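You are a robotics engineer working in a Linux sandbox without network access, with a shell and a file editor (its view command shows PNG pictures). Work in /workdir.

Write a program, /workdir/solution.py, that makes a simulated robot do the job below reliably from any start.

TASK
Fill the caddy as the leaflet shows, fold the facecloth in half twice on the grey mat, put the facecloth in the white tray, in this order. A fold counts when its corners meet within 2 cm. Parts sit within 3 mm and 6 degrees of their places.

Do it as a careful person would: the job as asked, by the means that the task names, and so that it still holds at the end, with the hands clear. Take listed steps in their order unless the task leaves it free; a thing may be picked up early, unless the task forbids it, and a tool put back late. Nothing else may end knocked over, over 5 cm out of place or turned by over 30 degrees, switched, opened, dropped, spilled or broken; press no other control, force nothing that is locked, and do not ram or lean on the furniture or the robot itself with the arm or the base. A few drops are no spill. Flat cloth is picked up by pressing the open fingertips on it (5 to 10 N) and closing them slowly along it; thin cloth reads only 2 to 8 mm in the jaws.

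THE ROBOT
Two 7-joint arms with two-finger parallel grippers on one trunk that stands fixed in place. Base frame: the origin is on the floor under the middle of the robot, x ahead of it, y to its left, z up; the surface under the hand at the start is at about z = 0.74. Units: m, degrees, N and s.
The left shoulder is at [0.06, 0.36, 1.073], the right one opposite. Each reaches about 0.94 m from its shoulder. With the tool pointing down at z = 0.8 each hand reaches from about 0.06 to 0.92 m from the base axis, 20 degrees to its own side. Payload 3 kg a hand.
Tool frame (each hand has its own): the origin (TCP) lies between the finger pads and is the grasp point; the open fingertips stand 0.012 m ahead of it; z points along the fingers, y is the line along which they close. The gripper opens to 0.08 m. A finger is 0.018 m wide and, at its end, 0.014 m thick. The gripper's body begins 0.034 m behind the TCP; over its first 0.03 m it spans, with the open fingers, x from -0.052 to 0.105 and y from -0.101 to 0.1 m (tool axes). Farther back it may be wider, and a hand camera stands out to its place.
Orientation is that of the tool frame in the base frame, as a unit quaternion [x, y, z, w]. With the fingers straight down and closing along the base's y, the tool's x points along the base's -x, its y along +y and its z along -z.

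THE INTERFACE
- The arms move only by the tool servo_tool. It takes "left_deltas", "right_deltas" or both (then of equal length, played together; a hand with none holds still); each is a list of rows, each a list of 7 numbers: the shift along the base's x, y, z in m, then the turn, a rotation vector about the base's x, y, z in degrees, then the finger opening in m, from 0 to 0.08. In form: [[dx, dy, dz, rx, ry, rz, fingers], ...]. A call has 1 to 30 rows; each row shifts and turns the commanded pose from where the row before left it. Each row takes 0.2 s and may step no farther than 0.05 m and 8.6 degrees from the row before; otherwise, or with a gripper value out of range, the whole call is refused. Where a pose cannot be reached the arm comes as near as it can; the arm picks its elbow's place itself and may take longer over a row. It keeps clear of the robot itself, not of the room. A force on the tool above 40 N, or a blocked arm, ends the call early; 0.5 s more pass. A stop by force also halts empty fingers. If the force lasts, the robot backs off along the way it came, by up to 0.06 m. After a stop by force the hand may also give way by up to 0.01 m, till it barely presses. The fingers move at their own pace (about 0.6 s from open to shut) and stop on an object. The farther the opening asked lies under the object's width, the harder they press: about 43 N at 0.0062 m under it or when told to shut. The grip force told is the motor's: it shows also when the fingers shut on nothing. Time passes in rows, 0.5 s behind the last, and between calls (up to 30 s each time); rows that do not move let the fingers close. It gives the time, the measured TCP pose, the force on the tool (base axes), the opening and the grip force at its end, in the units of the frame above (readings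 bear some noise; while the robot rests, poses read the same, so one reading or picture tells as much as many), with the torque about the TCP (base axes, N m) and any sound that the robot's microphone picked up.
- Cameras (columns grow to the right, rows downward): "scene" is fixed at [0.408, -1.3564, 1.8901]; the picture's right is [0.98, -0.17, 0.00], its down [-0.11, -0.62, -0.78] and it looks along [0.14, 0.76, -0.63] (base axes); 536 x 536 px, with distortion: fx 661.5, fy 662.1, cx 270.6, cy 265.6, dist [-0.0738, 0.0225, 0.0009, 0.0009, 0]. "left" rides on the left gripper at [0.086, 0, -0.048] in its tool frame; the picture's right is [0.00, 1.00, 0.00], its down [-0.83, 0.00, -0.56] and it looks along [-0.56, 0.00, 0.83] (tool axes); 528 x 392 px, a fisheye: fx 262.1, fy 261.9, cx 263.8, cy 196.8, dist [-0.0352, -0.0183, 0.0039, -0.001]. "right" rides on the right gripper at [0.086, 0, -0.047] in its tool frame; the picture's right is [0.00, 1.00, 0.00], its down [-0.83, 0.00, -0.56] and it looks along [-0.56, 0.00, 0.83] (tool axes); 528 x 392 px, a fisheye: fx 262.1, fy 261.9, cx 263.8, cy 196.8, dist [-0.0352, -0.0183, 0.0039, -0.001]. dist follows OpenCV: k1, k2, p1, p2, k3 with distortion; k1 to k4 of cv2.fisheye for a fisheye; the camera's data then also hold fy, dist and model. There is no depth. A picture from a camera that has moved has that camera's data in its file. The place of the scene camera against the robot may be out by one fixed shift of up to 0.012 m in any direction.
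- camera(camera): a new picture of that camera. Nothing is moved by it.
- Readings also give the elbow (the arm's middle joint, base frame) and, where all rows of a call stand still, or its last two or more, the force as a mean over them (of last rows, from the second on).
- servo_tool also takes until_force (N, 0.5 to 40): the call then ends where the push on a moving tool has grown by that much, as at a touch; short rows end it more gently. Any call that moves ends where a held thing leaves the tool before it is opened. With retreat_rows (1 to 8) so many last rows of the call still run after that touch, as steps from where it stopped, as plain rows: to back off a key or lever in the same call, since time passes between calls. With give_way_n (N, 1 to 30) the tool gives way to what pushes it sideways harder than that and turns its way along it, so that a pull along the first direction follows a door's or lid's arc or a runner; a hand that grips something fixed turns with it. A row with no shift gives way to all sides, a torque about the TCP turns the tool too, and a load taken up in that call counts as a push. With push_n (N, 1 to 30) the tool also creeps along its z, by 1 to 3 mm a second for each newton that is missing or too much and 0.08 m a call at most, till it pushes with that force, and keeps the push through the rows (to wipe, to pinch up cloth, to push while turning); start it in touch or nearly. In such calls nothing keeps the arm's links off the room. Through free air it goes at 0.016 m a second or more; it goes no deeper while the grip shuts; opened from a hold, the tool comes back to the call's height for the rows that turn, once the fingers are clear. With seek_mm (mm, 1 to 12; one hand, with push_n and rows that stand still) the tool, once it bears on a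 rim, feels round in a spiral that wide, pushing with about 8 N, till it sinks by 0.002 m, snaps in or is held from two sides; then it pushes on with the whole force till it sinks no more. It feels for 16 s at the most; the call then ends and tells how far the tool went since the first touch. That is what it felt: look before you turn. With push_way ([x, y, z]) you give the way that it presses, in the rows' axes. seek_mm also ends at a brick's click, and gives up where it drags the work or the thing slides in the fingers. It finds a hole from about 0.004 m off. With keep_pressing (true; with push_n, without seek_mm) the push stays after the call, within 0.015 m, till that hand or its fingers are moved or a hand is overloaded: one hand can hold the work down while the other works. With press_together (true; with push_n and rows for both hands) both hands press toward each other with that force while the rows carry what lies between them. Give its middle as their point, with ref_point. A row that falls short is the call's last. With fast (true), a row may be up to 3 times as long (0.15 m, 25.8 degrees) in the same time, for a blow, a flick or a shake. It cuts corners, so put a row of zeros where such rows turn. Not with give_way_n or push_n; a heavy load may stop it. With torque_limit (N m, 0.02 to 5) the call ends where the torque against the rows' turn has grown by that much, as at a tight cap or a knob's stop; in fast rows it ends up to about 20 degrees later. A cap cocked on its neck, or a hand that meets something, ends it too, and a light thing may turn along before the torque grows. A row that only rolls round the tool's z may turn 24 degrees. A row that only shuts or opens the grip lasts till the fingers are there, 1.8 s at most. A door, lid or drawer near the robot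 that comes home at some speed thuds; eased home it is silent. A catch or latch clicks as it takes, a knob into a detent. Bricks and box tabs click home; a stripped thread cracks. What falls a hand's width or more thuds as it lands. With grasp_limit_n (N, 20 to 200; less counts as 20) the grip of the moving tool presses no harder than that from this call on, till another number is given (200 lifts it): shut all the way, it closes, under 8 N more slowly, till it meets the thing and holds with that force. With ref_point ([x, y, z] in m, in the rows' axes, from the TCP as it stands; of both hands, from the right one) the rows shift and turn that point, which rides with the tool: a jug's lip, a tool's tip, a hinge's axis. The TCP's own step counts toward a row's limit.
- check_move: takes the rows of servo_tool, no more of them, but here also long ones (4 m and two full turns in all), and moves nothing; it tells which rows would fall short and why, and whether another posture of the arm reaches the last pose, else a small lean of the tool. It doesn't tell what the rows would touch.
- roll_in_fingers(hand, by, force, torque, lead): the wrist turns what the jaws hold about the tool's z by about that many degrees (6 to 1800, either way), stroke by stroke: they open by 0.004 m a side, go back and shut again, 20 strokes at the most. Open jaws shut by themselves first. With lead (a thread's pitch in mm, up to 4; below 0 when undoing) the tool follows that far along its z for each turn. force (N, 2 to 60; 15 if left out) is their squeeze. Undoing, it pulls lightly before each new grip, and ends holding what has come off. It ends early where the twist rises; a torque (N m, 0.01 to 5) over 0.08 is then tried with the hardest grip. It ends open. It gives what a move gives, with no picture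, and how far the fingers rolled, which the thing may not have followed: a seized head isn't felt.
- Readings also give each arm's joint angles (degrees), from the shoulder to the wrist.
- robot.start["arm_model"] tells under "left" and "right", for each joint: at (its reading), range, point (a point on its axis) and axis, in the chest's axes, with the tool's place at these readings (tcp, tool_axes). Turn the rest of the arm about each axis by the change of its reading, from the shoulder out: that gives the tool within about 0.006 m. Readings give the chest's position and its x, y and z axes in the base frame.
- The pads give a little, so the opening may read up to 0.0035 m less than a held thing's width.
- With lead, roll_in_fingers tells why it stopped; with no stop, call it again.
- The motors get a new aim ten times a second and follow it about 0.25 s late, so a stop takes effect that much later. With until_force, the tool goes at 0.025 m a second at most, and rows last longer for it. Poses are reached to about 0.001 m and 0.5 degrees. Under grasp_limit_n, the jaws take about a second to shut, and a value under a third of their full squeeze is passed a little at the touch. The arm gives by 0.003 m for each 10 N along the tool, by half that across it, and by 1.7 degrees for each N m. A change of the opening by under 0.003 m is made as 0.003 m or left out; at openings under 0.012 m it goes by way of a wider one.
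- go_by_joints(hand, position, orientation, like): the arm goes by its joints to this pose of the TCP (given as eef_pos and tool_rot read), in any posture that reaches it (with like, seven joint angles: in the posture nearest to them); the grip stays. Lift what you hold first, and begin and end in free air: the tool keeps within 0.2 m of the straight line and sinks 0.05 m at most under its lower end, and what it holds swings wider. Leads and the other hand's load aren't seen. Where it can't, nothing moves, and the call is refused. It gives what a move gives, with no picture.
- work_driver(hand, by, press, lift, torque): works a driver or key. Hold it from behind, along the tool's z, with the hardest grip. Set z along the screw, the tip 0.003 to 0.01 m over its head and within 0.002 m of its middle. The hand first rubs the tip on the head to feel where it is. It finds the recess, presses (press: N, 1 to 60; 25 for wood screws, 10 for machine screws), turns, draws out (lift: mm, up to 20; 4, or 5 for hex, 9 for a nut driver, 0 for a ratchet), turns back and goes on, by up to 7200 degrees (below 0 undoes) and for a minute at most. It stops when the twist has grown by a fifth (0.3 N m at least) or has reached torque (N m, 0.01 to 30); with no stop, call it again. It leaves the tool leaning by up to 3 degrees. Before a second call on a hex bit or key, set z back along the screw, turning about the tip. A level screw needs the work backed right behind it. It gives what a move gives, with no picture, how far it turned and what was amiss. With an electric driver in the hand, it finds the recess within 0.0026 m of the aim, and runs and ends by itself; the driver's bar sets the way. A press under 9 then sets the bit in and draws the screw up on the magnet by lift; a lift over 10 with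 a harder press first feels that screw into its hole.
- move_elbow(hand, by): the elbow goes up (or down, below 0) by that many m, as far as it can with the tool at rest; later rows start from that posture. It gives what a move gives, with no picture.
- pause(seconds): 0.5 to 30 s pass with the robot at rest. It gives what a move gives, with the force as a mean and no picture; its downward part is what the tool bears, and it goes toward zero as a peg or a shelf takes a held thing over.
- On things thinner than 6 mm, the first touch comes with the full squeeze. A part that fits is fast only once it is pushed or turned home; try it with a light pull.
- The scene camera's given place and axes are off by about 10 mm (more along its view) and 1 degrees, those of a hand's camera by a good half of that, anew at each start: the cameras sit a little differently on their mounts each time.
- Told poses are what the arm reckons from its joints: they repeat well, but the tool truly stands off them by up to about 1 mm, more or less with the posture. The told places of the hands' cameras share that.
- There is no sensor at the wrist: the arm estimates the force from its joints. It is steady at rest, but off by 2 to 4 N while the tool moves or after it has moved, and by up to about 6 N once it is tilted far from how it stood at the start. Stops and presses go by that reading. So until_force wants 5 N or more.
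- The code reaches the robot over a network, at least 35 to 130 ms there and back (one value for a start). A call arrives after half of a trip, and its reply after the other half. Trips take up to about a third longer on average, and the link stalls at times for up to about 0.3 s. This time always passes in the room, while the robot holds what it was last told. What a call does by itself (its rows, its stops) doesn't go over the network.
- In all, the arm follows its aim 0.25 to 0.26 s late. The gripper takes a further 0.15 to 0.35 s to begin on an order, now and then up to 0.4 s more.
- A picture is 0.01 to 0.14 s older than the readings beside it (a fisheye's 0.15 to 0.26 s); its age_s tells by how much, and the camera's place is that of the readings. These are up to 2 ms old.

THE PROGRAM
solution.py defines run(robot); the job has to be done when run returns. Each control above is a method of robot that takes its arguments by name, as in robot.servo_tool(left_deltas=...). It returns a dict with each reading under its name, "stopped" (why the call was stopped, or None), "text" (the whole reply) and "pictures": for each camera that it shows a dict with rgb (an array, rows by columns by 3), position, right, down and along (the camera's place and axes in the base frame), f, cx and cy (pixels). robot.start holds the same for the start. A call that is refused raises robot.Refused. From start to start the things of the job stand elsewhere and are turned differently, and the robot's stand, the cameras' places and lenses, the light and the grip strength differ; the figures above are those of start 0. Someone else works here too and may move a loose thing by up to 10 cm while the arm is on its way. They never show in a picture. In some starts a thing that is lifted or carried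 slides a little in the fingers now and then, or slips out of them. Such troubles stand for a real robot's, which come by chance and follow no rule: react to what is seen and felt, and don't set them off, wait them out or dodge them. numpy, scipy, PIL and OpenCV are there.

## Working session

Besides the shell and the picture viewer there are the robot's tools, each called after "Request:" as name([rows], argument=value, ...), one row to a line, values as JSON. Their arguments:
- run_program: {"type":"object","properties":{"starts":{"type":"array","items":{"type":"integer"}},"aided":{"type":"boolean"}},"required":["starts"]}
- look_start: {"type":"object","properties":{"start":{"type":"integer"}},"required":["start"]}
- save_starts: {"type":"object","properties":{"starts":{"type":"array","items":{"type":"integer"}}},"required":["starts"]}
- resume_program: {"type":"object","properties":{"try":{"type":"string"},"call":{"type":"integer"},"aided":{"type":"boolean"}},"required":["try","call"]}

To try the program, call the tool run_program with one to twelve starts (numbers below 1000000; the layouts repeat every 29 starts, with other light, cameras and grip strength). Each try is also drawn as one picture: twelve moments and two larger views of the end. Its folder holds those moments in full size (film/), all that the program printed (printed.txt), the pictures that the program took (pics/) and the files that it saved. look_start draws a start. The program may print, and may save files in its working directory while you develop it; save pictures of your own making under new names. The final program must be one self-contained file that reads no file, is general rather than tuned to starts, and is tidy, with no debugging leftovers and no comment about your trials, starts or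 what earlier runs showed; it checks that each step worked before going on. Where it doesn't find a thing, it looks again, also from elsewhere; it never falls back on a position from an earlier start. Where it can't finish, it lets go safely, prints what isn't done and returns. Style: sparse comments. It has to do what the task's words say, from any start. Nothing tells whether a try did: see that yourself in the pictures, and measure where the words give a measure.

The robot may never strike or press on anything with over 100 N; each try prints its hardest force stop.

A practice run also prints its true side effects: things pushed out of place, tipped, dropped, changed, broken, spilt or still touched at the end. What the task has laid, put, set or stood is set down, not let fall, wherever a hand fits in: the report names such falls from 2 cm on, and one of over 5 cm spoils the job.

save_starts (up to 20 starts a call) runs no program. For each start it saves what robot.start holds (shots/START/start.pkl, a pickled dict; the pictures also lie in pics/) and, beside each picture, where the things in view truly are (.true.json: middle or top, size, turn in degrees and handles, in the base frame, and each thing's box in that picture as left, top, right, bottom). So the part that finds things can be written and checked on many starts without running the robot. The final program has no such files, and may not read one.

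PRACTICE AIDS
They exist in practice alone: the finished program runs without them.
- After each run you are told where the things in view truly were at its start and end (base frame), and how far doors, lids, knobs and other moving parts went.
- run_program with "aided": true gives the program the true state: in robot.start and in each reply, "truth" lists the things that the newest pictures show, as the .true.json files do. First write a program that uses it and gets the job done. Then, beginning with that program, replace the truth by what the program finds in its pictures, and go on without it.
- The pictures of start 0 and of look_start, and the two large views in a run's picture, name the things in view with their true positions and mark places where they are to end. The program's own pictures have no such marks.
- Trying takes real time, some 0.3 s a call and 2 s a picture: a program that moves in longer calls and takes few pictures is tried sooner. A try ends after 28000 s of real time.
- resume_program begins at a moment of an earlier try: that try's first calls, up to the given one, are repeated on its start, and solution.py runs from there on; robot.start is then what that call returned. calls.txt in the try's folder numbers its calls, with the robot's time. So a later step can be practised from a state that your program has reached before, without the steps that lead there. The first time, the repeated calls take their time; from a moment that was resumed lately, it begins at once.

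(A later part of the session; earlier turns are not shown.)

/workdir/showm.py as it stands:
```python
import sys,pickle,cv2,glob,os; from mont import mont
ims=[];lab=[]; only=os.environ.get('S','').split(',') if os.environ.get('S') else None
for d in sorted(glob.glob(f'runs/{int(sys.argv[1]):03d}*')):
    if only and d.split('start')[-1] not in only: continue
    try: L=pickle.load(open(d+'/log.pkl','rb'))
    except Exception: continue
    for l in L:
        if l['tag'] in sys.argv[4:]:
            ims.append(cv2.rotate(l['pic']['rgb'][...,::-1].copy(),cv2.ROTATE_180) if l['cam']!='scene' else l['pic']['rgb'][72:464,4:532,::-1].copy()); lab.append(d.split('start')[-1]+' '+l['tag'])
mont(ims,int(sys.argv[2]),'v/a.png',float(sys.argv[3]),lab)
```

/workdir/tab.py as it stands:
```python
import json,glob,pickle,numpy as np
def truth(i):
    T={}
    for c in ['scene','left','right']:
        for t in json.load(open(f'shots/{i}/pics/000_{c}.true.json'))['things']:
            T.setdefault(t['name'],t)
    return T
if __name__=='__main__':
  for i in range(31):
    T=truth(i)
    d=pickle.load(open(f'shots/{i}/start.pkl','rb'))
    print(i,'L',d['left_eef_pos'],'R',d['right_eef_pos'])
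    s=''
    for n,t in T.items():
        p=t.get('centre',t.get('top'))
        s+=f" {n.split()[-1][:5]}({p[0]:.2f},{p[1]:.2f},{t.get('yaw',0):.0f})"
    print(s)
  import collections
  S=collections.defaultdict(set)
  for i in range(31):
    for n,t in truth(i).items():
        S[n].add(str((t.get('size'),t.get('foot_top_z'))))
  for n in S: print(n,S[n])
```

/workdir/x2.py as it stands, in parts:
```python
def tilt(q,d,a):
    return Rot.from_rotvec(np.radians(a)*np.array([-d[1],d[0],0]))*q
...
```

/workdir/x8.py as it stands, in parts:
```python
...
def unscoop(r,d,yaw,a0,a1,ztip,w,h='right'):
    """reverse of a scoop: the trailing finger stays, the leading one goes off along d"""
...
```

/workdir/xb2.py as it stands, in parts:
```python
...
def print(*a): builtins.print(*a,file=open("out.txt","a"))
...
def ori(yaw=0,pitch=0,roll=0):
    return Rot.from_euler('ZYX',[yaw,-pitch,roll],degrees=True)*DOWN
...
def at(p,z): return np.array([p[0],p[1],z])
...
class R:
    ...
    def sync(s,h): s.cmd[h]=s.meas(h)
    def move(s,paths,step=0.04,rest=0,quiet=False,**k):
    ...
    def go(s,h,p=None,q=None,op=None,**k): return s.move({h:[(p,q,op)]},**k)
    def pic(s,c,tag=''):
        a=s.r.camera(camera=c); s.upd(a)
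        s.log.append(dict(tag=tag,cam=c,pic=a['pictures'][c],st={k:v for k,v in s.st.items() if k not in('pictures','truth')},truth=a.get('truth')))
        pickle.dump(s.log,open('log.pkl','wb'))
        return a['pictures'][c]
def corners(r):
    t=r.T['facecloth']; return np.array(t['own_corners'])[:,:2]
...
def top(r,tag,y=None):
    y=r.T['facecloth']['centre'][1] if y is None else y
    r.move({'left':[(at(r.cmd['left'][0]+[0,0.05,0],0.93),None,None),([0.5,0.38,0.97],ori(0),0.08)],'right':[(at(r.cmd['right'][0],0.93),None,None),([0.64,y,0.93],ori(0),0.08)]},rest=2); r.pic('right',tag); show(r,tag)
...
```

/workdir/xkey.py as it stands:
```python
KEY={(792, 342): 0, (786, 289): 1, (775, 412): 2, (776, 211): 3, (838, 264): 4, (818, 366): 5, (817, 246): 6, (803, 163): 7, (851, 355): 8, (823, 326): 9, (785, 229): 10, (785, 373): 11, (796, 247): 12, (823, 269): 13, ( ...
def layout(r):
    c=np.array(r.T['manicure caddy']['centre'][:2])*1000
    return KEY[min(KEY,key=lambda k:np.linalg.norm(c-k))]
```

Request:
run_program(starts=[0,12,16,19,24,25], aided=true)

```text
start 0: the program ran to its end; ended at 101 s after 44 calls; force stops 0; side effects: none; picture: runs/036_start0/film.png
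truly, at the start (base frame, m): manicure caddy middle [0.792, 0.342, 0.752], turned 83.0 degrees; hand mist bottle middle [0.736, 0.498, 0.783], turned 88.0 degrees; cotton pad jar middle [0.603, 0.276, 0.765], turned -163.0 degrees; buffer block middle [0.83, 0.144, 0.782], turned -1.0 degrees; hand balm tub middle [0.605, 0.152, 0.766], turned -49.0 degrees; finger bowl middle [0.561, 0.355, 0.757], turned -81.0 degrees; cuticle oil dropper middle [0.676, 0.507, 0.775], turned 61.0 degrees; scrubbing brush middle [0.7, 0.133, 0.752], turned 173.0 degrees; wooden jar lid middle [0.529, -0.31, 0.753], turned 125.0 degrees; facecloth middle [0.693, -0.086, 0.743], its own corners [[0.53, 0.054, 0.743], [0.563, -0.246, 0.743], [0.845, -0.221, 0.743], [0.813, 0.078, 0.744]], 100% lying open; grey mat top [0.695, -0.06, 0.74], turned -90.0 degrees; tray top [0.736, -0.393, 0.744], turned -90.0 degrees; white tray middle [0.736, -0.393, 0.755], turned -90.0 degrees
truly, at the end (base frame, m): manicure caddy middle [0.792, 0.342, 0.752], turned 83.0 degrees; hand mist bottle middle [0.736, 0.498, 0.783], turned 88.0 degrees; cotton pad jar middle [0.603, 0.276, 0.765], turned -163.0 degrees; buffer block middle [0.83, 0.144, 0.782], turned -1.0 degrees; hand balm tub middle [0.605, 0.152, 0.766], turned -49.0 degrees; finger bowl middle [0.561, 0.355, 0.757], turned -81.0 degrees; cuticle oil dropper middle [0.676, 0.507, 0.775], turned 61.0 degrees; scrubbing brush middle [0.7, 0.133, 0.752], turned 173.0 degrees; wooden jar lid middle [0.529, -0.31, 0.753], turned 125.0 degrees; facecloth middle [0.726, -0.394, 0.759], its own corners [[0.631, -0.318, 0.773], [0.783, -0.476, 0.751], [0.797, -0.484, 0.747], [0.803, -0.471, 0.766]], 32% lying open; grey mat top [0.695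, -0.06, 0.74], turned -90.0 degrees; tray top [0.736, -0.394, 0.744], turned -90.0 degrees; white tray middle [0.736, -0.394, 0.755], turned -90.0 degrees

start 12: the program ran to its end; ended at 99 s after 44 calls; force stops 0; side effects: none; picture: runs/036_start12/film.png
truly, at the start (base frame, m): manicure caddy middle [0.796, 0.247, 0.752], turned -95.0 degrees; hand mist bottle middle [0.686, 0.359, 0.783], turned 83.0 degrees; cotton pad jar middle [0.774, 0.467, 0.765], turned 18.0 degrees; buffer block middle [0.619, 0.138, 0.782], turned 160.0 degrees; hand balm tub middle [0.618, 0.194, 0.766], turned 102.0 degrees; finger bowl middle [0.604, 0.384, 0.757], turned -26.0 degrees; cuticle oil dropper middle [0.554, 0.315, 0.775], turned 103.0 degrees; scrubbing brush middle [0.664, 0.299, 0.752], turned -173.0 degrees; wooden jar lid middle [0.581, -0.272, 0.753], turned -175.0 degrees; facecloth middle [0.708, -0.087, 0.743], its own corners [[0.548, 0.055, 0.743], [0.576, -0.244, 0.743], [0.858, -0.224, 0.743], [0.831, 0.075, 0.744]], 100% lying open; grey mat top [0.695, -0.06, 0.74], turned -90.0 degrees; tray top [0.782, -0.425, 0.744], turned -84.0 degrees; white tray middle [0.782, -0.425, 0.755], turned -84.0 degrees
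truly, at the end (base frame, m): manicure caddy middle [0.796, 0.247, 0.752], turned -95.0 degrees; hand mist bottle middle [0.686, 0.359, 0.783], turned 83.0 degrees; cotton pad jar middle [0.774, 0.467, 0.765], turned 18.0 degrees; buffer block middle [0.619, 0.138, 0.782], turned 160.0 degrees; hand balm tub middle [0.618, 0.194, 0.766], turned 102.0 degrees; finger bowl middle [0.604, 0.384, 0.757], turned -26.0 degrees; cuticle oil dropper middle [0.554, 0.315, 0.775], turned 103.0 degrees; scrubbing brush middle [0.664, 0.299, 0.752], turned -173.0 degrees; wooden jar lid middle [0.581, -0.272, 0.753], turned -175.0 degrees; facecloth middle [0.776, -0.429, 0.759], its own corners [[0.828, -0.351, 0.772], [0.776, -0.358, 0.748], [0.834, -0.35, 0.747], [0.842, -0.342, 0.749]], 27% lying open; grey mat top [0.695, -0.06, 0.74], turned -90.0 degrees; tray top [0.782, -0.422, 0.744], turned -84.0 degrees; white tray middle [0.782, -0.422, 0.755], turned -84.0 degrees

start 16: the program ran to its end; ended at 89 s after 42 calls; force stops 1, the hardest at 48 N; side effects: none; picture: runs/036_start16/film.png
truly, at the start (base frame, m): manicure caddy middle [0.752, 0.221, 0.752], turned 92.0 degrees; hand mist bottle middle [0.841, 0.385, 0.783], turned 78.0 degrees; cotton pad jar middle [0.812, 0.491, 0.765], turned -120.0 degrees; buffer block middle [0.749, 0.4, 0.782], turned 4.0 degrees; hand balm tub middle [0.564, 0.354, 0.766], turned 49.0 degrees; finger bowl middle [0.578, 0.503, 0.757], turned -29.0 degrees; cuticle oil dropper middle [0.62, 0.294, 0.775], turned -128.0 degrees; scrubbing brush middle [0.598, 0.151, 0.752], turned 126.0 degrees; wooden jar lid middle [0.593, -0.416, 0.753], turned -78.0 degrees; facecloth middle [0.707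, -0.082, 0.743], its own corners [[0.543, 0.056, 0.743], [0.579, -0.243, 0.743], [0.861, -0.215, 0.743], [0.826, 0.083, 0.744]], 100% lying open; grey mat top [0.695, -0.06, 0.74], turned -90.0 degrees; tray top [0.788, -0.383, 0.744], turned -72.0 degrees; white tray middle [0.788, -0.383, 0.755], turned -72.0 degrees
truly, at the end (base frame, m): manicure caddy middle [0.752, 0.221, 0.752], turned 93.0 degrees; hand mist bottle middle [0.841, 0.385, 0.783], turned 78.0 degrees; cotton pad jar middle [0.812, 0.491, 0.765], turned -120.0 degrees; buffer block middle [0.749, 0.4, 0.782], turned 4.0 degrees; hand balm tub middle [0.564, 0.354, 0.766], turned 49.0 degrees; finger bowl middle [0.578, 0.503, 0.757], turned -29.0 degrees; cuticle oil dropper middle [0.62, 0.294, 0.775], turned -128.0 degrees; scrubbing brush middle [0.598, 0.151, 0.752], turned 126.0 degrees; wooden jar lid middle [0.593, -0.416, 0.753], turned -78.0 degrees; facecloth middle [0.774, -0.411, 0.766], its own corners [[0.65, -0.49, 0.76], [0.877, -0.31, 0.774], [0.883, -0.311, 0.783], [0.658, -0.447, 0.75]], 35% lying open; grey mat top [0.695, -0.06, 0.74], turned -90.0 degrees; tray top [0.788, -0.383, 0.744], turned -72.0 degrees; white tray middle [0.788, -0.383, 0.755], turned -72.0 degrees

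start 19: the program ran to its end; ended at 94 s after 42 calls; force stops 0; side effects: none; picture: runs/036_start19/film.png
truly, at the start (base frame, m): manicure caddy middle [0.801, 0.151, 0.752], turned -94.0 degrees; hand mist bottle middle [0.829, 0.358, 0.783], turned 142.0 degrees; cotton pad jar middle [0.59, 0.208, 0.765], turned -98.0 degrees; buffer block middle [0.675, 0.191, 0.782], turned -67.0 degrees; hand balm tub middle [0.643, 0.285, 0.766], turned -86.0 degrees; finger bowl middle [0.515, 0.296, 0.757], turned 120.0 degrees; cuticle oil dropper middle [0.714, 0.328, 0.775], turned 121.0 degrees; scrubbing brush middle [0.621, 0.051, 0.752], turned -73.0 degrees; wooden jar lid middle [0.615, -0.397, 0.753], turned 50.0 degrees; facecloth middle [0.713, -0.152, 0.743], its own corners [[0.592, 0.024, 0.743], [0.547, -0.273, 0.743], [0.826, -0.321, 0.743], [0.87, -0.023, 0.744]], 100% lying open; grey mat top [0.695, -0.16, 0.74], turned -90.0 degrees; tray top [0.792, -0.474, 0.744], turned -102.0 degrees
truly, at the end (base frame, m): manicure caddy middle [0.801, 0.151, 0.752], turned -94.0 degrees; hand mist bottle middle [0.829, 0.358, 0.783], turned 142.0 degrees; cotton pad jar middle [0.59, 0.208, 0.765], turned -98.0 degrees; buffer block middle [0.675, 0.191, 0.782], turned -67.0 degrees; hand balm tub middle [0.643, 0.285, 0.766], turned -86.0 degrees; finger bowl middle [0.515, 0.296, 0.757], turned 120.0 degrees; cuticle oil dropper middle [0.714, 0.328, 0.775], turned 121.0 degrees; scrubbing brush middle [0.621, 0.051, 0.752], turned -72.0 degrees; wooden jar lid middle [0.615, -0.397, 0.753], turned 50.0 degrees; facecloth middle [0.788, -0.488, 0.758], its own corners [[0.864, -0.434, 0.763], [0.819, -0.428, 0.749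], [0.876, -0.424, 0.747], [0.877, -0.429, 0.758]], 28% lying open; grey mat top [0.695, -0.16, 0.74], turned -90.0 degrees; tray top [0.793, -0.476, 0.744], turned -101.0 degrees; white tray middle [0.793, -0.476, 0.755], turned -101.0 degrees

start 24: the program ran to its end; ended at 88 s after 42 calls; force stops 0; side effects: none; picture: runs/036_start24/film.png
truly, at the start (base frame, m): manicure caddy middle [0.789, 0.262, 0.752], turned -85.0 degrees; hand mist bottle middle [0.596, 0.359, 0.783], turned -112.0 degrees; cotton pad jar middle [0.663, 0.27, 0.765], turned -13.0 degrees; buffer block middle [0.675, 0.187, 0.782], turned -11.0 degrees; hand balm tub middle [0.564, 0.215, 0.766], turned -46.0 degrees; finger bowl middle [0.746, 0.45, 0.757], turned -36.0 degrees; cuticle oil dropper middle [0.542, 0.35, 0.775], turned -130.0 degrees; scrubbing brush middle [0.635, 0.107, 0.752], turned 130.0 degrees; wooden jar lid middle [0.54, -0.427, 0.753], turned -79.0 degrees; facecloth middle [0.716, -0.131, 0.743], its own corners [[0.558, 0.013, 0.743], [0.581, -0.287, 0.743], [0.864, -0.271, 0.743], [0.841, 0.029, 0.744]], 100% lying open; grey mat top [0.695, -0.11, 0.74], turned -90.0 degrees; tray top [0.709, -0.396, 0.744], turned -90.0 degrees; white tray middle [0.709, -0.396, 0.755], turned -90.0 degrees
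truly, at the end (base frame, m): manicure caddy middle [0.789, 0.262, 0.752], turned -85.0 degrees; hand mist bottle middle [0.596, 0.359, 0.783], turned -112.0 degrees; cotton pad jar middle [0.663, 0.27, 0.765], turned -13.0 degrees; buffer block middle [0.675, 0.187, 0.782], turned -11.0 degrees; hand balm tub middle [0.564, 0.215, 0.766], turned -46.0 degrees; finger bowl middle [0.746, 0.45, 0.757], turned -36.0 degrees; cuticle oil dropper middle [0.542, 0.35, 0.775], turned -130.0 degrees; scrubbing brush middle [0.635, 0.107, 0.752], turned 130.0 degrees; wooden jar lid middle [0.54, -0.427, 0.753], turned -79.0 degrees; facecloth middle [0.703, -0.395, 0.762], its own corners [[0.777, -0.453, 0.765], [0.741, -0.424, 0.747], [0.78, -0.472, 0.747], [0.777, -0.471, 0.757]], 28% lying open; grey mat top [0.695, -0.11, 0.74], turned -90.0 degrees; tray top [0.71, -0.397, 0.744], turned -90.0 degrees; white tray middle [0.71, -0.397, 0.755], turned -90.0 degrees

start 25: the program ran to its end; ended at 98 s after 44 calls; force stops 0; side effects: none; picture: runs/036_start25/film.png
truly, at the start (base frame, m): manicure caddy middle [0.776, 0.332, 0.752], turned -97.0 degrees; hand mist bottle middle [0.64, 0.391, 0.783], turned 154.0 degrees; cotton pad jar middle [0.832, 0.083, 0.765], turned 73.0 degrees; buffer block middle [0.632, 0.154, 0.782], turned 178.0 degrees; hand balm tub middle [0.56, 0.09, 0.766], turned -67.0 degrees; finger bowl middle [0.567, 0.406, 0.757], turned 118.0 degrees; cuticle oil dropper middle [0.582, 0.29, 0.775], turned 141.0 degrees; scrubbing brush middle [0.586, 0.219, 0.752], turned -179.0 degrees; wooden jar lid middle [0.539, -0.348, 0.753], turned -177.0 degrees; facecloth middle [0.675, -0.118, 0.743],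 its own corners [[0.522, 0.032, 0.743], [0.535, -0.269, 0.743], [0.819, -0.262, 0.743], [0.805, 0.038, 0.744]], 100% lying open; grey mat top [0.695, -0.11, 0.74], turned -90.0 degrees; tray top [0.731, -0.43, 0.744], turned -77.0 degrees; white tray middle [0.731, -0.43, 0.755], turned -77.0 degrees
truly, at the end (base frame, m): manicure caddy middle [0.776, 0.332, 0.752], turned -97.0 degrees; hand mist bottle middle [0.64, 0.391, 0.783], turned 154.0 degrees; cotton pad jar middle [0.832, 0.083, 0.765], turned 73.0 degrees; buffer block middle [0.632, 0.154, 0.782], turned 178.0 degrees; hand balm tub middle [0.56, 0.09, 0.766], turned -67.0 degrees; finger bowl middle [0.567, 0.406, 0.757], turned 118.0 degrees; cuticle oil dropper middle [0.582, 0.29, 0.775], turned 141.0 degrees; scrubbing brush middle [0.586, 0.219, 0.752], turned -179.0 degrees; wooden jar lid middle [0.539, -0.348, 0.753], turned -177.0 degrees; facecloth middle [0.724, -0.43, 0.76], its own corners [[0.814, -0.457, 0.765], [0.779, -0.434, 0.747], [0.824, -0.474, 0.747], [0.822, -0.473, 0.758]], 28% lying open; grey mat top [0.695, -0.11, 0.74], turned -90.0 degrees; tray top [0.734, -0.431, 0.744], turned -76.0 degrees; white tray middle [0.734, -0.431, 0.755], turned -76.0 degrees
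```

```bash
cd /workdir; python3 tr.py 36 top 2down 3hang; python3 showm.py 36 5 0.6 2down top2 3hang 3down top3
```

```text
036_start0 ((7, 0.032, 0.004, 0.04), 0.028, 1) (0.02, 0.036, 1)  trayyaw 0
   top1     L(6,-4,6) R(10,-4,5) top 0.769
   2down    c2(10,-2,8) c0(0,32,6) c3(6,14,25) d30(6,-18,19) max 35 op 79.9 4.0
   top2     c2(10,-4,5) c0(10,36,15) c3(11,10,11) d30(1,-26,-4) max 40 top 0.785
   3hang    c2(1,-3,6) c0(-21,65,-199) c3(7,15,30) d30(28,-50,229) max 71 op 79.9 6.5
   top3     c2(14,-8,-4) c0(-152,158,22) c3(20,5,15) d30(172,-153,-7) max 235 top 0.79
036_start12 ((7, 0.032, 0.004, 0.02), 0.028, 1) (0.035, 0.036, 1)  trayyaw 96
   top1     L(7,-4,6) R(11,-4,5) top 0.76
   2down    c2(11,-4,7) c0(-4,24,28) c3(1,-2,27) d30(5,-26,-1) max 32 op 80.1 4.6
   top2     c2(11,-4,5) c0(7,15,22) c3(10,-7,11) d30(3,-22,-11) max 22 top 0.78
   3hang    c2(-100,-33,172) c0(-110,-21,213) c3(-93,-37,194) d30(17,-16,-19) max 112 op 80.1 10.8
   top3     c2(2,-59,-1) c0(2,-52,24) c3(9,-67,1) d30(7,-15,-23) max 68 top 0.789
036_start16 ((7, 0.032, 0.004, 0.04), 0.024, 0) (0.02, 0.036, 0)  trayyaw 108
   top1     L(8,-5,5) R(16,-4,0) top 0.76
   2down    c2(16,-4,0) c0(1,302,-1) c3(9,297,4) d30(8,-5,5) max 306 op 79.7 0.0
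   top2     c2(16,-4,0) c0(1,302,-1) c3(9,297,4) d30(8,-5,5) max 306 top 0.76
   3hang    c2(3,-4,2) c0(64,115,-269) c3(59,99,-226) d30(-5,-16,43) max 134 op 79.7 4.5
   top3     c2(-3,-5,9) c0(-101,272,-14) c3(-63,251,-24) d30(38,-21,-10) max 294 top 0.799
036_start19 ((7, 0.028, 0.004, 0.05), 0.024, 1) (0.035, 0.036, 0)  trayyaw 79
   top1     L(2,-3,7) R(11,-3,5) top 0.759
   2down    c2(11,-2,5) c0(3,21,19) c3(6,17,32) d30(3,-4,13) max 24 op 80.0 6.1
   top2     c2(11,-3,5) c0(2,15,20) c3(5,-3,17) d30(3,-18,-3) max 20 top 0.785
   3hang    c2(-90,0,193) c0(-107,11,198) c3(-105,-2,200) d30(2,-13,2) max 108 op 80.0 7.5
   top3     c2(15,-55,-2) c0(3,-45,14) c3(10,-57,9) d30(7,-12,-5) max 58 top 0.78
036_start24 ((7, 0.028, 0.004, 0.03), 0.02, 0) (0.02, 0.032, 1)  trayyaw 0
   top1     L(3,-5,6) R(12,-5,4) top 0.76
   2down    c2(13,-4,5) c0(2,19,23) c3(6,6,28) d30(4,-13,5) max 25 op 79.8 4.9
   top2     c2(13,-4,4) c0(5,18,18) c3(10,-4,11) d30(5,-22,-7) max 23 top 0.778
   3hang    c2(-66,43,219) c0(-71,60,224) c3(-63,51,226) d30(8,-9,2) max 93 op 79.8 6.8
   top3     c2(39,-48,0) c0(36,-29,18) c3(36,-47,10) d30(0,-18,-8) max 62 top 0.794
036_start25 ((7, 0.036, 0.004, 0.03), 0.032, 1) (0.05, 0.036, 1)  trayyaw 14
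   top1     L(9,-5,4) R(12,-4,3) top 0.759
   2down    c2(12,-4,4) c0(-2,25,23) c3(8,12,31) d30(10,-13,8) max 32 op 80.0 6.2
   top2     c2(11,-3,4) c0(7,20,22) c3(8,1,11) d30(1,-19,-11) max 23 top 0.784
   3hang    c2(-113,-12,175) c0(-122,12,202) c3(-107,2,196) d30(15,-10,-6) max 123 op 80.0 10.0
   top3     c2(34,-50,0) c0(28,-31,18) c3(32,-48,11) d30(4,-17,-7) max 60 top 0.791
```

View /workdir/v/a.png

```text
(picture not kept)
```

```bash
cd /workdir; cat >> x8.py <<'EOF'
def rollc(r,z,dy,x0,v,yaw=-90,op=0.0):
    h='right'; c=corners(r); P=c[1]+[x0,dy]; print('VAR roll',z,dy,x0,v)
    r.move({h:[(at(P,0.79),ori(yaw),op)]},step=0.03); r.move({h:[(at(P,z+0.012),None,None)]},step=0.008,rest=1)
    r.move({h:[(at(P+v,z+0.012),None,None)]},step=0.004,rest=1); r.pic(h,'1roll')
    r.go(h,at(P+v,0.80),step=0.012,rest=2); r.pic(h,'top1r')
EOF
cat > x5.py <<'EOF'
def run(robot):
    r=R(robot); r.pic('right','top1')
    for z in (0.756,0.7535,0.7515): rollc(r,z,0.03,-0.122,np.array([-0.018,0]))
    top(r,'top1t')
    rollc(r,0.746,0.02,0.035,np.array([-0.032,0]))
    top(r,'top1t')
EOF
cat xb2.py xkey.py x2.py x7.py x8.py x5.py > solution.py
```

```text
(no output)
```

Request:
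resume_program(try="019_start25", call=13, aided=true)

```text
start 25: the program ran to its end; ended at 79 s after 29 calls; force stops 0; side effects: none; picture: runs/037_start25/film.png
truly, at the start (base frame, m): manicure caddy middle [0.776, 0.332, 0.752], turned -97.0 degrees; hand mist bottle middle [0.64, 0.391, 0.783], turned 154.0 degrees; cotton pad jar middle [0.832, 0.083, 0.765], turned 73.0 degrees; buffer block middle [0.632, 0.154, 0.782], turned 178.0 degrees; hand balm tub middle [0.56, 0.09, 0.766], turned -67.0 degrees; finger bowl middle [0.567, 0.406, 0.757], turned 118.0 degrees; cuticle oil dropper middle [0.582, 0.29, 0.775], turned 141.0 degrees; scrubbing brush middle [0.586, 0.219, 0.752], turned -179.0 degrees; wooden jar lid middle [0.539, -0.348, 0.753], turned -177.0 degrees; facecloth middle [0.675, -0.118, 0.743], its own corners [[0.522, 0.032, 0.743], [0.535, -0.269, 0.743], [0.819, -0.262, 0.743], [0.805, 0.038, 0.744]], 100% lying open; grey mat top [0.695, -0.11, 0.74], turned -90.0 degrees; tray top [0.731, -0.43, 0.744], turned -77.0 degrees; white tray middle [0.731, -0.43, 0.755], turned -77.0 degrees
truly, at the end (base frame, m): manicure caddy middle [0.776, 0.332, 0.752], turned -97.0 degrees; hand mist bottle middle [0.64, 0.391, 0.783], turned 154.0 degrees; cotton pad jar middle [0.832, 0.083, 0.765], turned 73.0 degrees; buffer block middle [0.632, 0.154, 0.782], turned 178.0 degrees; hand balm tub middle [0.56, 0.09, 0.766], turned -67.0 degrees; finger bowl middle [0.567, 0.406, 0.757], turned 118.0 degrees; cuticle oil dropper middle [0.582, 0.29, 0.775], turned 141.0 degrees; scrubbing brush middle [0.586, 0.219, 0.752], turned -179.0 degrees; wooden jar lid middle [0.539, -0.348, 0.753], turned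 -177.0 degrees; facecloth middle [0.66, -0.112, 0.746], its own corners [[0.721, 0.043, 0.743], [0.717, -0.256, 0.744], [0.727, -0.26, 0.748], [0.728, 0.038, 0.749]], 54% lying open; grey mat top [0.695, -0.11, 0.74], turned -90.0 degrees; tray top [0.731, -0.43, 0.744], turned -77.0 degrees; white tray middle [0.731, -0.43, 0.755], turned -77.0 degrees; manicure leaflet middle [1.044, -0.058, 0.873], turned -108.0 degrees
```

```bash
cd /workdir; python3 tr.py 37; grep -E "0\.7[56][0-9]*\]" runs/037*/out.txt | cut -c1-90; python3 showm.py 37 3 0.7 1roll top1t
```

```text
037_start25 roll 0.756 0.03 -0.122 [-0.018  0.   ] roll 0.7535 0.03 -0.122 [-0.018  0.   ] roll 0.7515 0.03 -0.122 [-0.018  0.   ] roll 0.746 0.02 0.035 [-0.032  0.   ]
   top1     L(6,-4,6) R(11,-3,5) top 0.76
   1roll    L(6,-4,6) R(11,-3,5) op 80.0 0.0
   top1r    L(6,-4,6) R(11,-3,5) top 0.759
   1roll    L(6,-4,6) R(11,-3,5) op 80.0 0.0
   top1r    L(6,-4,6) R(11,-3,5) top 0.759
   1roll    L(6,-4,6) R(11,-3,5) op 80.0 0.0
   top1r    L(6,-4,6) R(11,-3,5) top 0.759
   top1t    L(6,-4,6) R(11,-3,5) top 0.759
   1roll    L(7,-5,6) R(0,-1,6) op 80.0 0.0
   top1r    L(7,-5,6) R(10,-4,4) top 0.759
   top1t    L(7,-5,6) R(10,-4,4) top 0.759
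43.6  r [ 0.598 -0.227  0.768] e[ 0.1 -0.5  0.1] F[-0.7, 0.1, -0.1] op0.0 g17.6 
45.5  r [ 0.58  -0.227  0.768] e[ 0.6 -0.3  0.5] F[-1.1, 0.9, -1.3] op0.0 g17.1 
49.9  r [ 0.598 -0.227  0.766] e[ 0.9 -0.6  0.1] F[-1.0, -0.1, -0.2] op0.0 g17.0 
51.8  r [ 0.58  -0.227  0.766] e[ 0.3 -0.1  0.6] F[-0.6, -1.1, -0.4] op0.0 g17.1 
56.2  r [ 0.598 -0.227  0.764] e[ 0.5 -0.1  0.6] F[-0.5, -0.9, -1.1] op0.0 g17.6 
58.1  r [ 0.58  -0.227  0.764] e[ 0.3 -0.4  1.2] F[-0.8, -0.4, -0.5] op0.0 g17.3 
69.6  r [ 0.755 -0.237  0.758] e[ 0.8 -0.1 -0.3] F[-0.2, -0.2, -1.8] op0.0 g17.6 
72.2  r [ 0.723 -0.237  0.758] e[0.9 0.6 0.4] F[-0.2, 0.5, -0.5] op0.0 g16.7 
```

View /workdir/v/a.png

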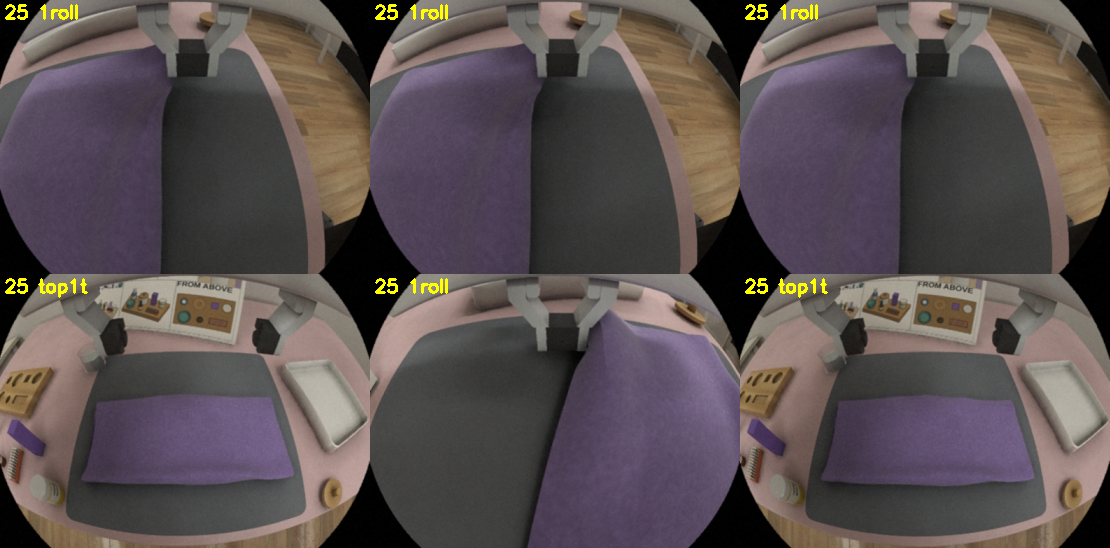

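```bash
cd /workdir; cat >> x8.py <<'EOF'
def side(r,tag):
    h='right'; c=corners(r); r.move({h:[(at(r.cmd[h][0],0.86),None,None),(at(c[1]+[-0.09,-0.01],0.80),ori(90,0),0.08)]},rest=2); r.pic(h,tag)
def relay(r,dy,v,H=0.08,s=0.034):
    h='right'; c=corners(r); o=np.array([1.,0]); print('VAR relay',dy,v,H)
    E=np.array([c[2][0]+0.0025,c[2][1]+dy]); w=s+0.008; a=3; sn,cs=np.sin(np.radians(a)),np.cos(np.radians(a))
    def way(op,dz):
        g=max(op,0.008); return at(E+o*(-s+g/2*cs+0.012*sn),0.7465-g/2*sn+0.012*cs+dz),tilt(ori(-90),o,a),op
    r.move({h:[way(w,0.07),way(w,0.02)]}); r.move({h:[way(w,0)]},step=0.006,rest=2); r.pic(h,'1touch')
    r.cmd[h]=way(w,0)[:2]; ops=list(np.arange(w-0.004,0.011,-0.004))+[0]
    r.move({h:[(None,None,ops[0])]+[(*way(g,0)[:2],n) for g,n in zip(ops,ops[1:]+[0])]},rest=3); r.go(h,op=0); r.sync(h); G=r.cmd[h][0].copy()
    R0=0.11
    def arc(t,u): return G+at(v,0)*u+[-R0*(1-np.cos(np.radians(t))),0,R0*np.sin(np.radians(t))*0.92],None,0
    T=np.degrees(np.arcsin(H/R0)); r.move({h:[arc(t,t/T) for t in np.linspace(0,T,5)[1:]]},step=0.012,rest=2); r.pic(h,'1up')
    r.move({h:[arc(t,1) for t in np.linspace(T,4,5)[1:]]},step=0.012,rest=1); r.pic(h,'1down')
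    unscoop(r,o,-90,a,0,0.748,s+0.012); r.pic(h,'top1r')
EOF
cat > x5.py <<'EOF'
def run(robot):
    r=R(robot); r.pic('right','top1')
    relay(r,0.02,np.array([-0.016,-0.008])); top(r,'top1t'); side(r,'1side')
    relay(r,0.02,np.array([-0.008,-0.005]),H=0.10); top(r,'top1t'); side(r,'1side')
EOF
cat xb2.py xkey.py x2.py x7.py x8.py x5.py > solution.py
```

```text
(no output)
```

Request:
resume_program(try="019_start25", call=13, aided=true)

```text
start 25: the program ran to its end; ended at 108 s after 37 calls; force stops 0; side effects: none; picture: runs/038_start25/film.png
truly, at the start (base frame, m): manicure caddy middle [0.776, 0.332, 0.752], turned -97.0 degrees; hand mist bottle middle [0.64, 0.391, 0.783], turned 154.0 degrees; cotton pad jar middle [0.832, 0.083, 0.765], turned 73.0 degrees; buffer block middle [0.632, 0.154, 0.782], turned 178.0 degrees; hand balm tub middle [0.56, 0.09, 0.766], turned -67.0 degrees; finger bowl middle [0.567, 0.406, 0.757], turned 118.0 degrees; cuticle oil dropper middle [0.582, 0.29, 0.775], turned 141.0 degrees; scrubbing brush middle [0.586, 0.219, 0.752], turned -179.0 degrees; wooden jar lid middle [0.539, -0.348, 0.753], turned -177.0 degrees; facecloth middle [0.675, -0.118, 0.743], its own corners [[0.522, 0.032, 0.743], [0.535, -0.269, 0.743], [0.819, -0.262, 0.743], [0.805, 0.038, 0.744]], 100% lying open; grey mat top [0.695, -0.11, 0.74], turned -90.0 degrees; tray top [0.731, -0.43, 0.744], turned -77.0 degrees; white tray middle [0.731, -0.43, 0.755], turned -77.0 degrees
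truly, at the end (base frame, m): manicure caddy middle [0.776, 0.332, 0.752], turned -97.0 degrees; hand mist bottle middle [0.64, 0.391, 0.783], turned 154.0 degrees; cotton pad jar middle [0.832, 0.083, 0.765], turned 73.0 degrees; buffer block middle [0.632, 0.154, 0.782], turned 178.0 degrees; hand balm tub middle [0.56, 0.09, 0.766], turned -67.0 degrees; finger bowl middle [0.567, 0.406, 0.757], turned 118.0 degrees; cuticle oil dropper middle [0.582, 0.29, 0.775], turned 141.0 degrees; scrubbing brush middle [0.586, 0.219, 0.752], turned -179.0 degrees; wooden jar lid middle [0.539, -0.348, 0.753], turned -177.0 degrees; facecloth middle [0.645, -0.13, 0.748], its own corners [[0.722, 0.041, 0.743], [0.716, -0.256, 0.745], [0.702, -0.263, 0.767], [0.739, -0.072, 0.747]], 51% lying open; grey mat top [0.695, -0.11, 0.74], turned -90.0 degrees; tray top [0.731, -0.43, 0.744], turned -77.0 degrees; white tray middle [0.731, -0.43, 0.755], turned -77.0 degrees
```

```bash
cd /workdir; python3 tr.py 38; python3 showm.py 38 5 0.65 1touch 1up 1down top1t 1side
```

```text
038_start25 relay 0.02 [-0.016 -0.008] 0.08 relay 0.02 [-0.008 -0.005] 0.1
   top1     L(6,-4,6) R(11,-3,5) top 0.76
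   1touch   L(6,-4,6) R(11,-4,8) op 80.0 41.8
   1up      L(25,-50,1) R(-67,-9,85) op 80.0 3.8
   1down    L(25,-49,1) R(-34,-9,22) op 80.0 3.6
   open     c2(-18,-16,8) c0(6,288,-1) c3(31,239,0) d30(25,-49,1) max 305 op 80.0 45.2
   top1r    L(25,-49,1) R(-24,-18,23) top 0.775
   top1t    L(25,-49,1) R(-24,-18,23) top 0.775
   1side    L(25,-49,1) R(-24,-18,23) op 80.0 80.0
   1touch   L(25,-49,1) R(-24,-20,14) op 80.0 42.0
   1up      L(17,-113,4) R(-122,-18,112) op 80.0 6.2
   1down    L(17,-112,4) R(-57,-18,28) op 80.0 6.2
   open     c2(-22,-11,24) c0(6,297,-2) c3(23,184,2) d30(17,-113,4) max 309 op 80.0 44.8
   top1r    L(17,-113,4) R(-14,-7,22) top 0.773
   top1t    L(17,-113,4) R(-14,-7,22) top 0.773
   1side    L(17,-113,4) R(-14,-7,22) op 80.0 79.8
```

View /workdir/v/a.png

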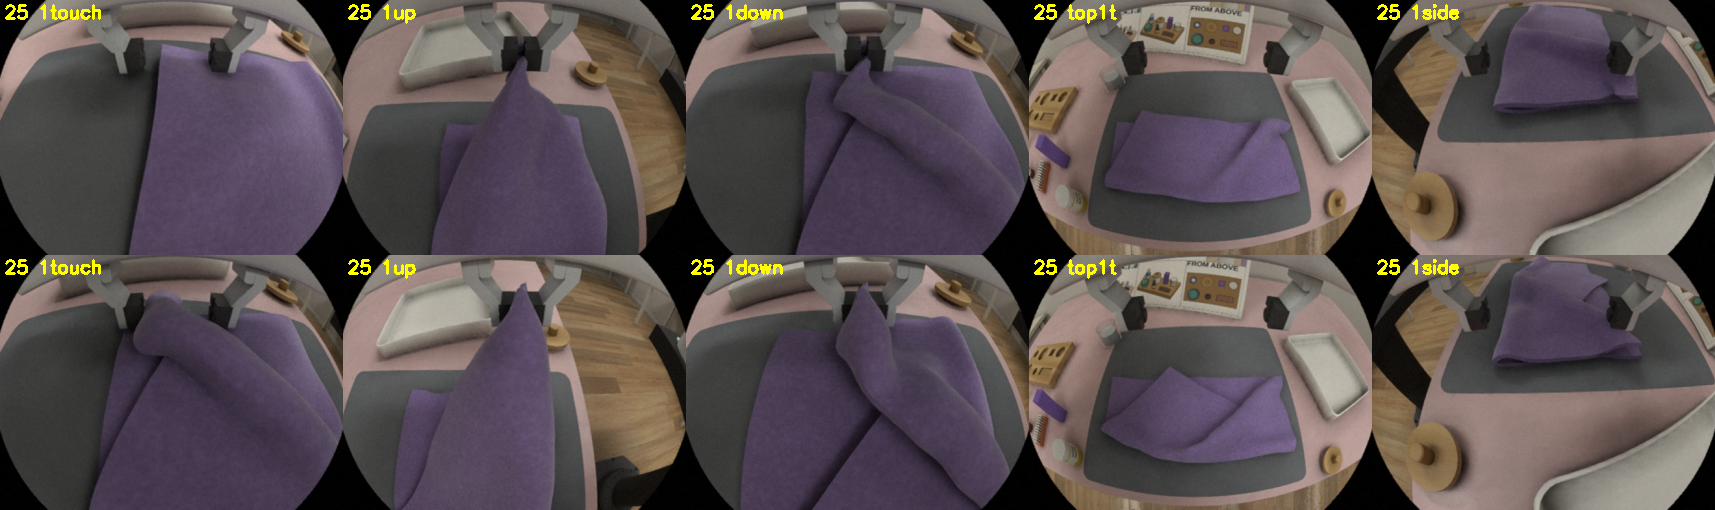

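```bash
cd /workdir; cat > t.py <<'EOF'
import pickle,glob,numpy as np
for d in sorted(glob.glob('runs/0*')):
    try: L=pickle.load(open(d+'/log.pkl','rb'))
    except Exception: continue
    s=''
    for l in L:
        if l.get('tag') in('1hang','hang','top1') and any(x.get('tag') in('1hang','hang') for x in L):
            t=[t for t in l['truth'] or [] if t['name']=='facecloth']
            if t: c=np.array(t[0]['own_corners'])*1000; s+=f" {l['tag']} L{(c[3]-c[0]).round().astype(int).tolist()} R{(c[2]-c[1]).round().astype(int).tolist()}"
    if s: print(d[5:],s)
from tab import truth
A=[]
for i in range(29):
    c=np.array(truth(i)['facecloth']['own_corners'])[:,:2]*1000; ce=np.array(truth(i)['facecloth']['centre'][:2])*1000
    e=(c[3]+c[2]-c[0]-c[1]); e/=np.linalg.norm(e); R=np.array([e,[-e[1],e[0]]]); A.append((c-ce)@R.T)
print(np.mean(A,0).round(1),np.std(A,0).round(1))
print(truth(0)['facecloth'])
EOF
python3 t.py
```

```text
014_start20  1hang L[15, -5, 4] R[12, -4, -2] top1 L[12, -3, 4] R[15, -3, 3]
014_start22  1hang L[7, -5, 5] R[12, -5, -2] top1 L[6, -5, 6] R[15, -3, 3]
014_start5  1hang L[11, -5, 4] R[8, -4, -1] top1 L[9, -5, 2] R[16, -4, -1]
014_start7  1hang L[10, -5, 6] R[6, -4, -1] top1 L[5, -4, 6] R[14, -4, 1]
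026_start0  1hang L[9, -6, 5] R[5, -4, 2] top1 L[6, -5, 6] R[5, -5, 5]
026_start1  1hang L[16, -6, 6] R[23, -7, 12] top1 L[1, -9, 6] R[30, -9, 14]
026_start2  1hang L[16, -17, 2] R[11, -15, 32] top1 L[6, -18, 6] R[35, -22, 18]
026_start22  1hang L[11, -16, 5] R[11, -15, 32] top1 L[5, -16, 7] R[22, -15, -2]
026_start24  1hang L[7, -19, 2] R[-6, -18, 20] top1 L[8, -18, 5] R[6, -17, -1]
026_start25  1hang L[13, -5, 8] R[19, -5, 11] top1 L[1, -4, 7] R[41, -2, 0]
027_start0  1hang L[16, -6, 4] R[10, -6, -2] top1 L[5, -7, 6] R[12, -5, 4]
027_start1  1hang L[4, -20, 2] R[52, -23, 11] top1 L[7, -22, 6] R[20, -23, 22]
027_start24  1hang L[10, -7, 2] R[10, -5, -1] top1 L[8, -8, 5] R[10, -5, 5]
027_start25  1hang L[14, -17, -1] R[24, -17, 25] top1 L[7, -17, 6] R[-27, -17, 7]
[[-149.9  153. ]
 [-143.1 -147.8]
 [ 140.1 -147.8]
 [ 133.7  153. ]] [[0.5 0.6]
 [1.5 0.7]
 [0.4 0.3]
 [0.5 0.2]]
{'name': 'facecloth', 'centre': [0.693, -0.086, 0.743], 'corners': [[0.813, 0.078, 0.744], [0.53, 0.054, 0.743], [0.563, -0.246, 0.743], [0.845, -0.221, 0.743]], 'top_z': 0.745, 'own_corners': [[0.53, 0.054, 0.743], [0.563, -0.246, 0.743], [0.845, -0.221, 0.743], [0.813, 0.078, 0.744]], 'lies_open': 1.0, 'box': [227, 251, 366, 345]}
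```

```bash
cd /workdir; cat >> x8.py <<'EOF'
def side2(r,tag):
    h='right'; c=corners(r); r.move({h:[(at(r.cmd[h][0],0.88),None,None),(at(c[1]+[-0.115,0.0],0.88),ori(85),0.08)]}); r.go(h,at(c[1]+[-0.115,0.012],0.79),ori(85),rest=2); r.pic(h,tag); r.go(h,at(r.cmd[h][0],0.86))
def iron(r,dy,x0,v,f):
    h='right'; c=corners(r); P=c[1]+[x0,dy]; print('VAR iron',dy,x0,v,f)
    r.move({h:[(at(P,0.79),ori(0),0)]},step=0.03); r.move({h:[(at(P,0.764),None,None)]},step=0.008,rest=1)
    r.move({h:[(None,None,None)]*6},push_n=f,push_way=[0,0,-1]); r.pic(h,'1press')
    r.move({h:[(r.cmd[h][0]+at(v,0),None,None)]},step=0.004,rest=1); r.pic(h,'1roll')
    r.go(h,at(P+v,0.80),step=0.012,rest=2); r.pic(h,'top1r')
def band(r,dy,v,lap=0.005,z=0.7425):
    h='right'; c=corners(r); P=c[2]+[0.0025-lap+0.009,dy]; print('VAR band',dy,v,lap)
    r.move({h:[(at(P,0.79),ori(0),0)]},step=0.03); r.move({h:[(at(P,z+0.012),None,None)]},step=0.008,rest=2); r.pic(h,'1press')
    r.move({h:[(r.cmd[h][0]+at(v,0),None,None)]},step=0.004,rest=1); r.pic(h,'1roll')
    r.go(h,at(P+v,0.80),step=0.012,rest=2); r.pic(h,'top1r')
EOF
cat > x5.py <<'EOF'
def run(robot):
    r=R(robot); r.pic('right','top1'); side2(r,'1side')
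    iron(r,0.03,-0.125,np.array([-0.012,0]),6); side2(r,'1side')
    band(r,0.02,np.array([-0.004,-0.012])); side2(r,'1side'); top(r,'top1t')
EOF
cat xb2.py xkey.py x2.py x7.py x8.py x5.py > solution.py
```

```text
(no output)
```

Request:
resume_program(try="019_start25", call=13, aided=true)

```text
start 25: the program ran to its end; ended at 81 s after 30 calls; force stops 0; side effects: none; picture: runs/039_start25/film.png
truly, at the start (base frame, m): manicure caddy middle [0.776, 0.332, 0.752], turned -97.0 degrees; hand mist bottle middle [0.64, 0.391, 0.783], turned 154.0 degrees; cotton pad jar middle [0.832, 0.083, 0.765], turned 73.0 degrees; buffer block middle [0.632, 0.154, 0.782], turned 178.0 degrees; hand balm tub middle [0.56, 0.09, 0.766], turned -67.0 degrees; finger bowl middle [0.567, 0.406, 0.757], turned 118.0 degrees; cuticle oil dropper middle [0.582, 0.29, 0.775], turned 141.0 degrees; scrubbing brush middle [0.586, 0.219, 0.752], turned -179.0 degrees; wooden jar lid middle [0.539, -0.348, 0.753], turned -177.0 degrees; facecloth middle [0.675, -0.118, 0.743], its own corners [[0.522, 0.032, 0.743], [0.535, -0.269, 0.743], [0.819, -0.262, 0.743], [0.805, 0.038, 0.744]], 100% lying open; grey mat top [0.695, -0.11, 0.74], turned -90.0 degrees; tray top [0.731, -0.43, 0.744], turned -77.0 degrees; white tray middle [0.731, -0.43, 0.755], turned -77.0 degrees
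truly, at the end (base frame, m): manicure caddy middle [0.776, 0.332, 0.752], turned -97.0 degrees; hand mist bottle middle [0.64, 0.391, 0.783], turned 154.0 degrees; cotton pad jar middle [0.832, 0.083, 0.765], turned 73.0 degrees; buffer block middle [0.632, 0.154, 0.782], turned 178.0 degrees; hand balm tub middle [0.56, 0.09, 0.766], turned -67.0 degrees; finger bowl middle [0.567, 0.406, 0.757], turned 118.0 degrees; cuticle oil dropper middle [0.582, 0.29, 0.775], turned 141.0 degrees; scrubbing brush middle [0.586, 0.219, 0.752], turned -179.0 degrees; wooden jar lid middle [0.539, -0.348, 0.753], turned -177.0 degrees; facecloth middle [0.658, -0.122, 0.746], its own corners [[0.731, 0.029, 0.743], [0.707, -0.272, 0.744], [0.715, -0.277, 0.749], [0.737, 0.023, 0.749]], 55% lying open; grey mat top [0.695, -0.11, 0.74], turned -90.0 degrees; tray top [0.731, -0.43, 0.744], turned -77.0 degrees; white tray middle [0.731, -0.43, 0.755], turned -77.0 degrees; manicure leaflet middle [1.044, -0.058, 0.873], turned -108.0 degrees
```

```bash
cd /workdir; python3 tr.py 39; python3 showm.py 39 3 1.0 1side 1press top1t
```

```text
039_start25 iron 0.03 -0.125 [-0.012  0.   ] 6 band 0.02 [-0.004 -0.012] 0.005
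   top1     L(6,-4,6) R(11,-3,5) top 0.76
   1side    L(6,-4,6) R(11,-3,5) op 80.0 79.6
   1press   L(6,-4,6) R(10,-3,5) op 80.0 0.0
   1roll    L(6,-5,6) R(7,-5,6) op 80.0 0.0
   top1r    L(6,-6,6) R(6,-4,6) top 0.759
   1side    L(6,-6,6) R(6,-4,6) op 80.0 79.6
   1press   L(6,-6,6) R(6,-4,1) op 80.0 0.0
   1roll    L(6,-5,6) R(6,-5,1) op 80.0 0.0
   top1r    L(6,-6,6) R(8,-5,5) top 0.759
   1side    L(6,-6,6) R(8,-5,5) op 80.0 79.6
   top1t    L(6,-6,6) R(8,-5,5) top 0.759
```

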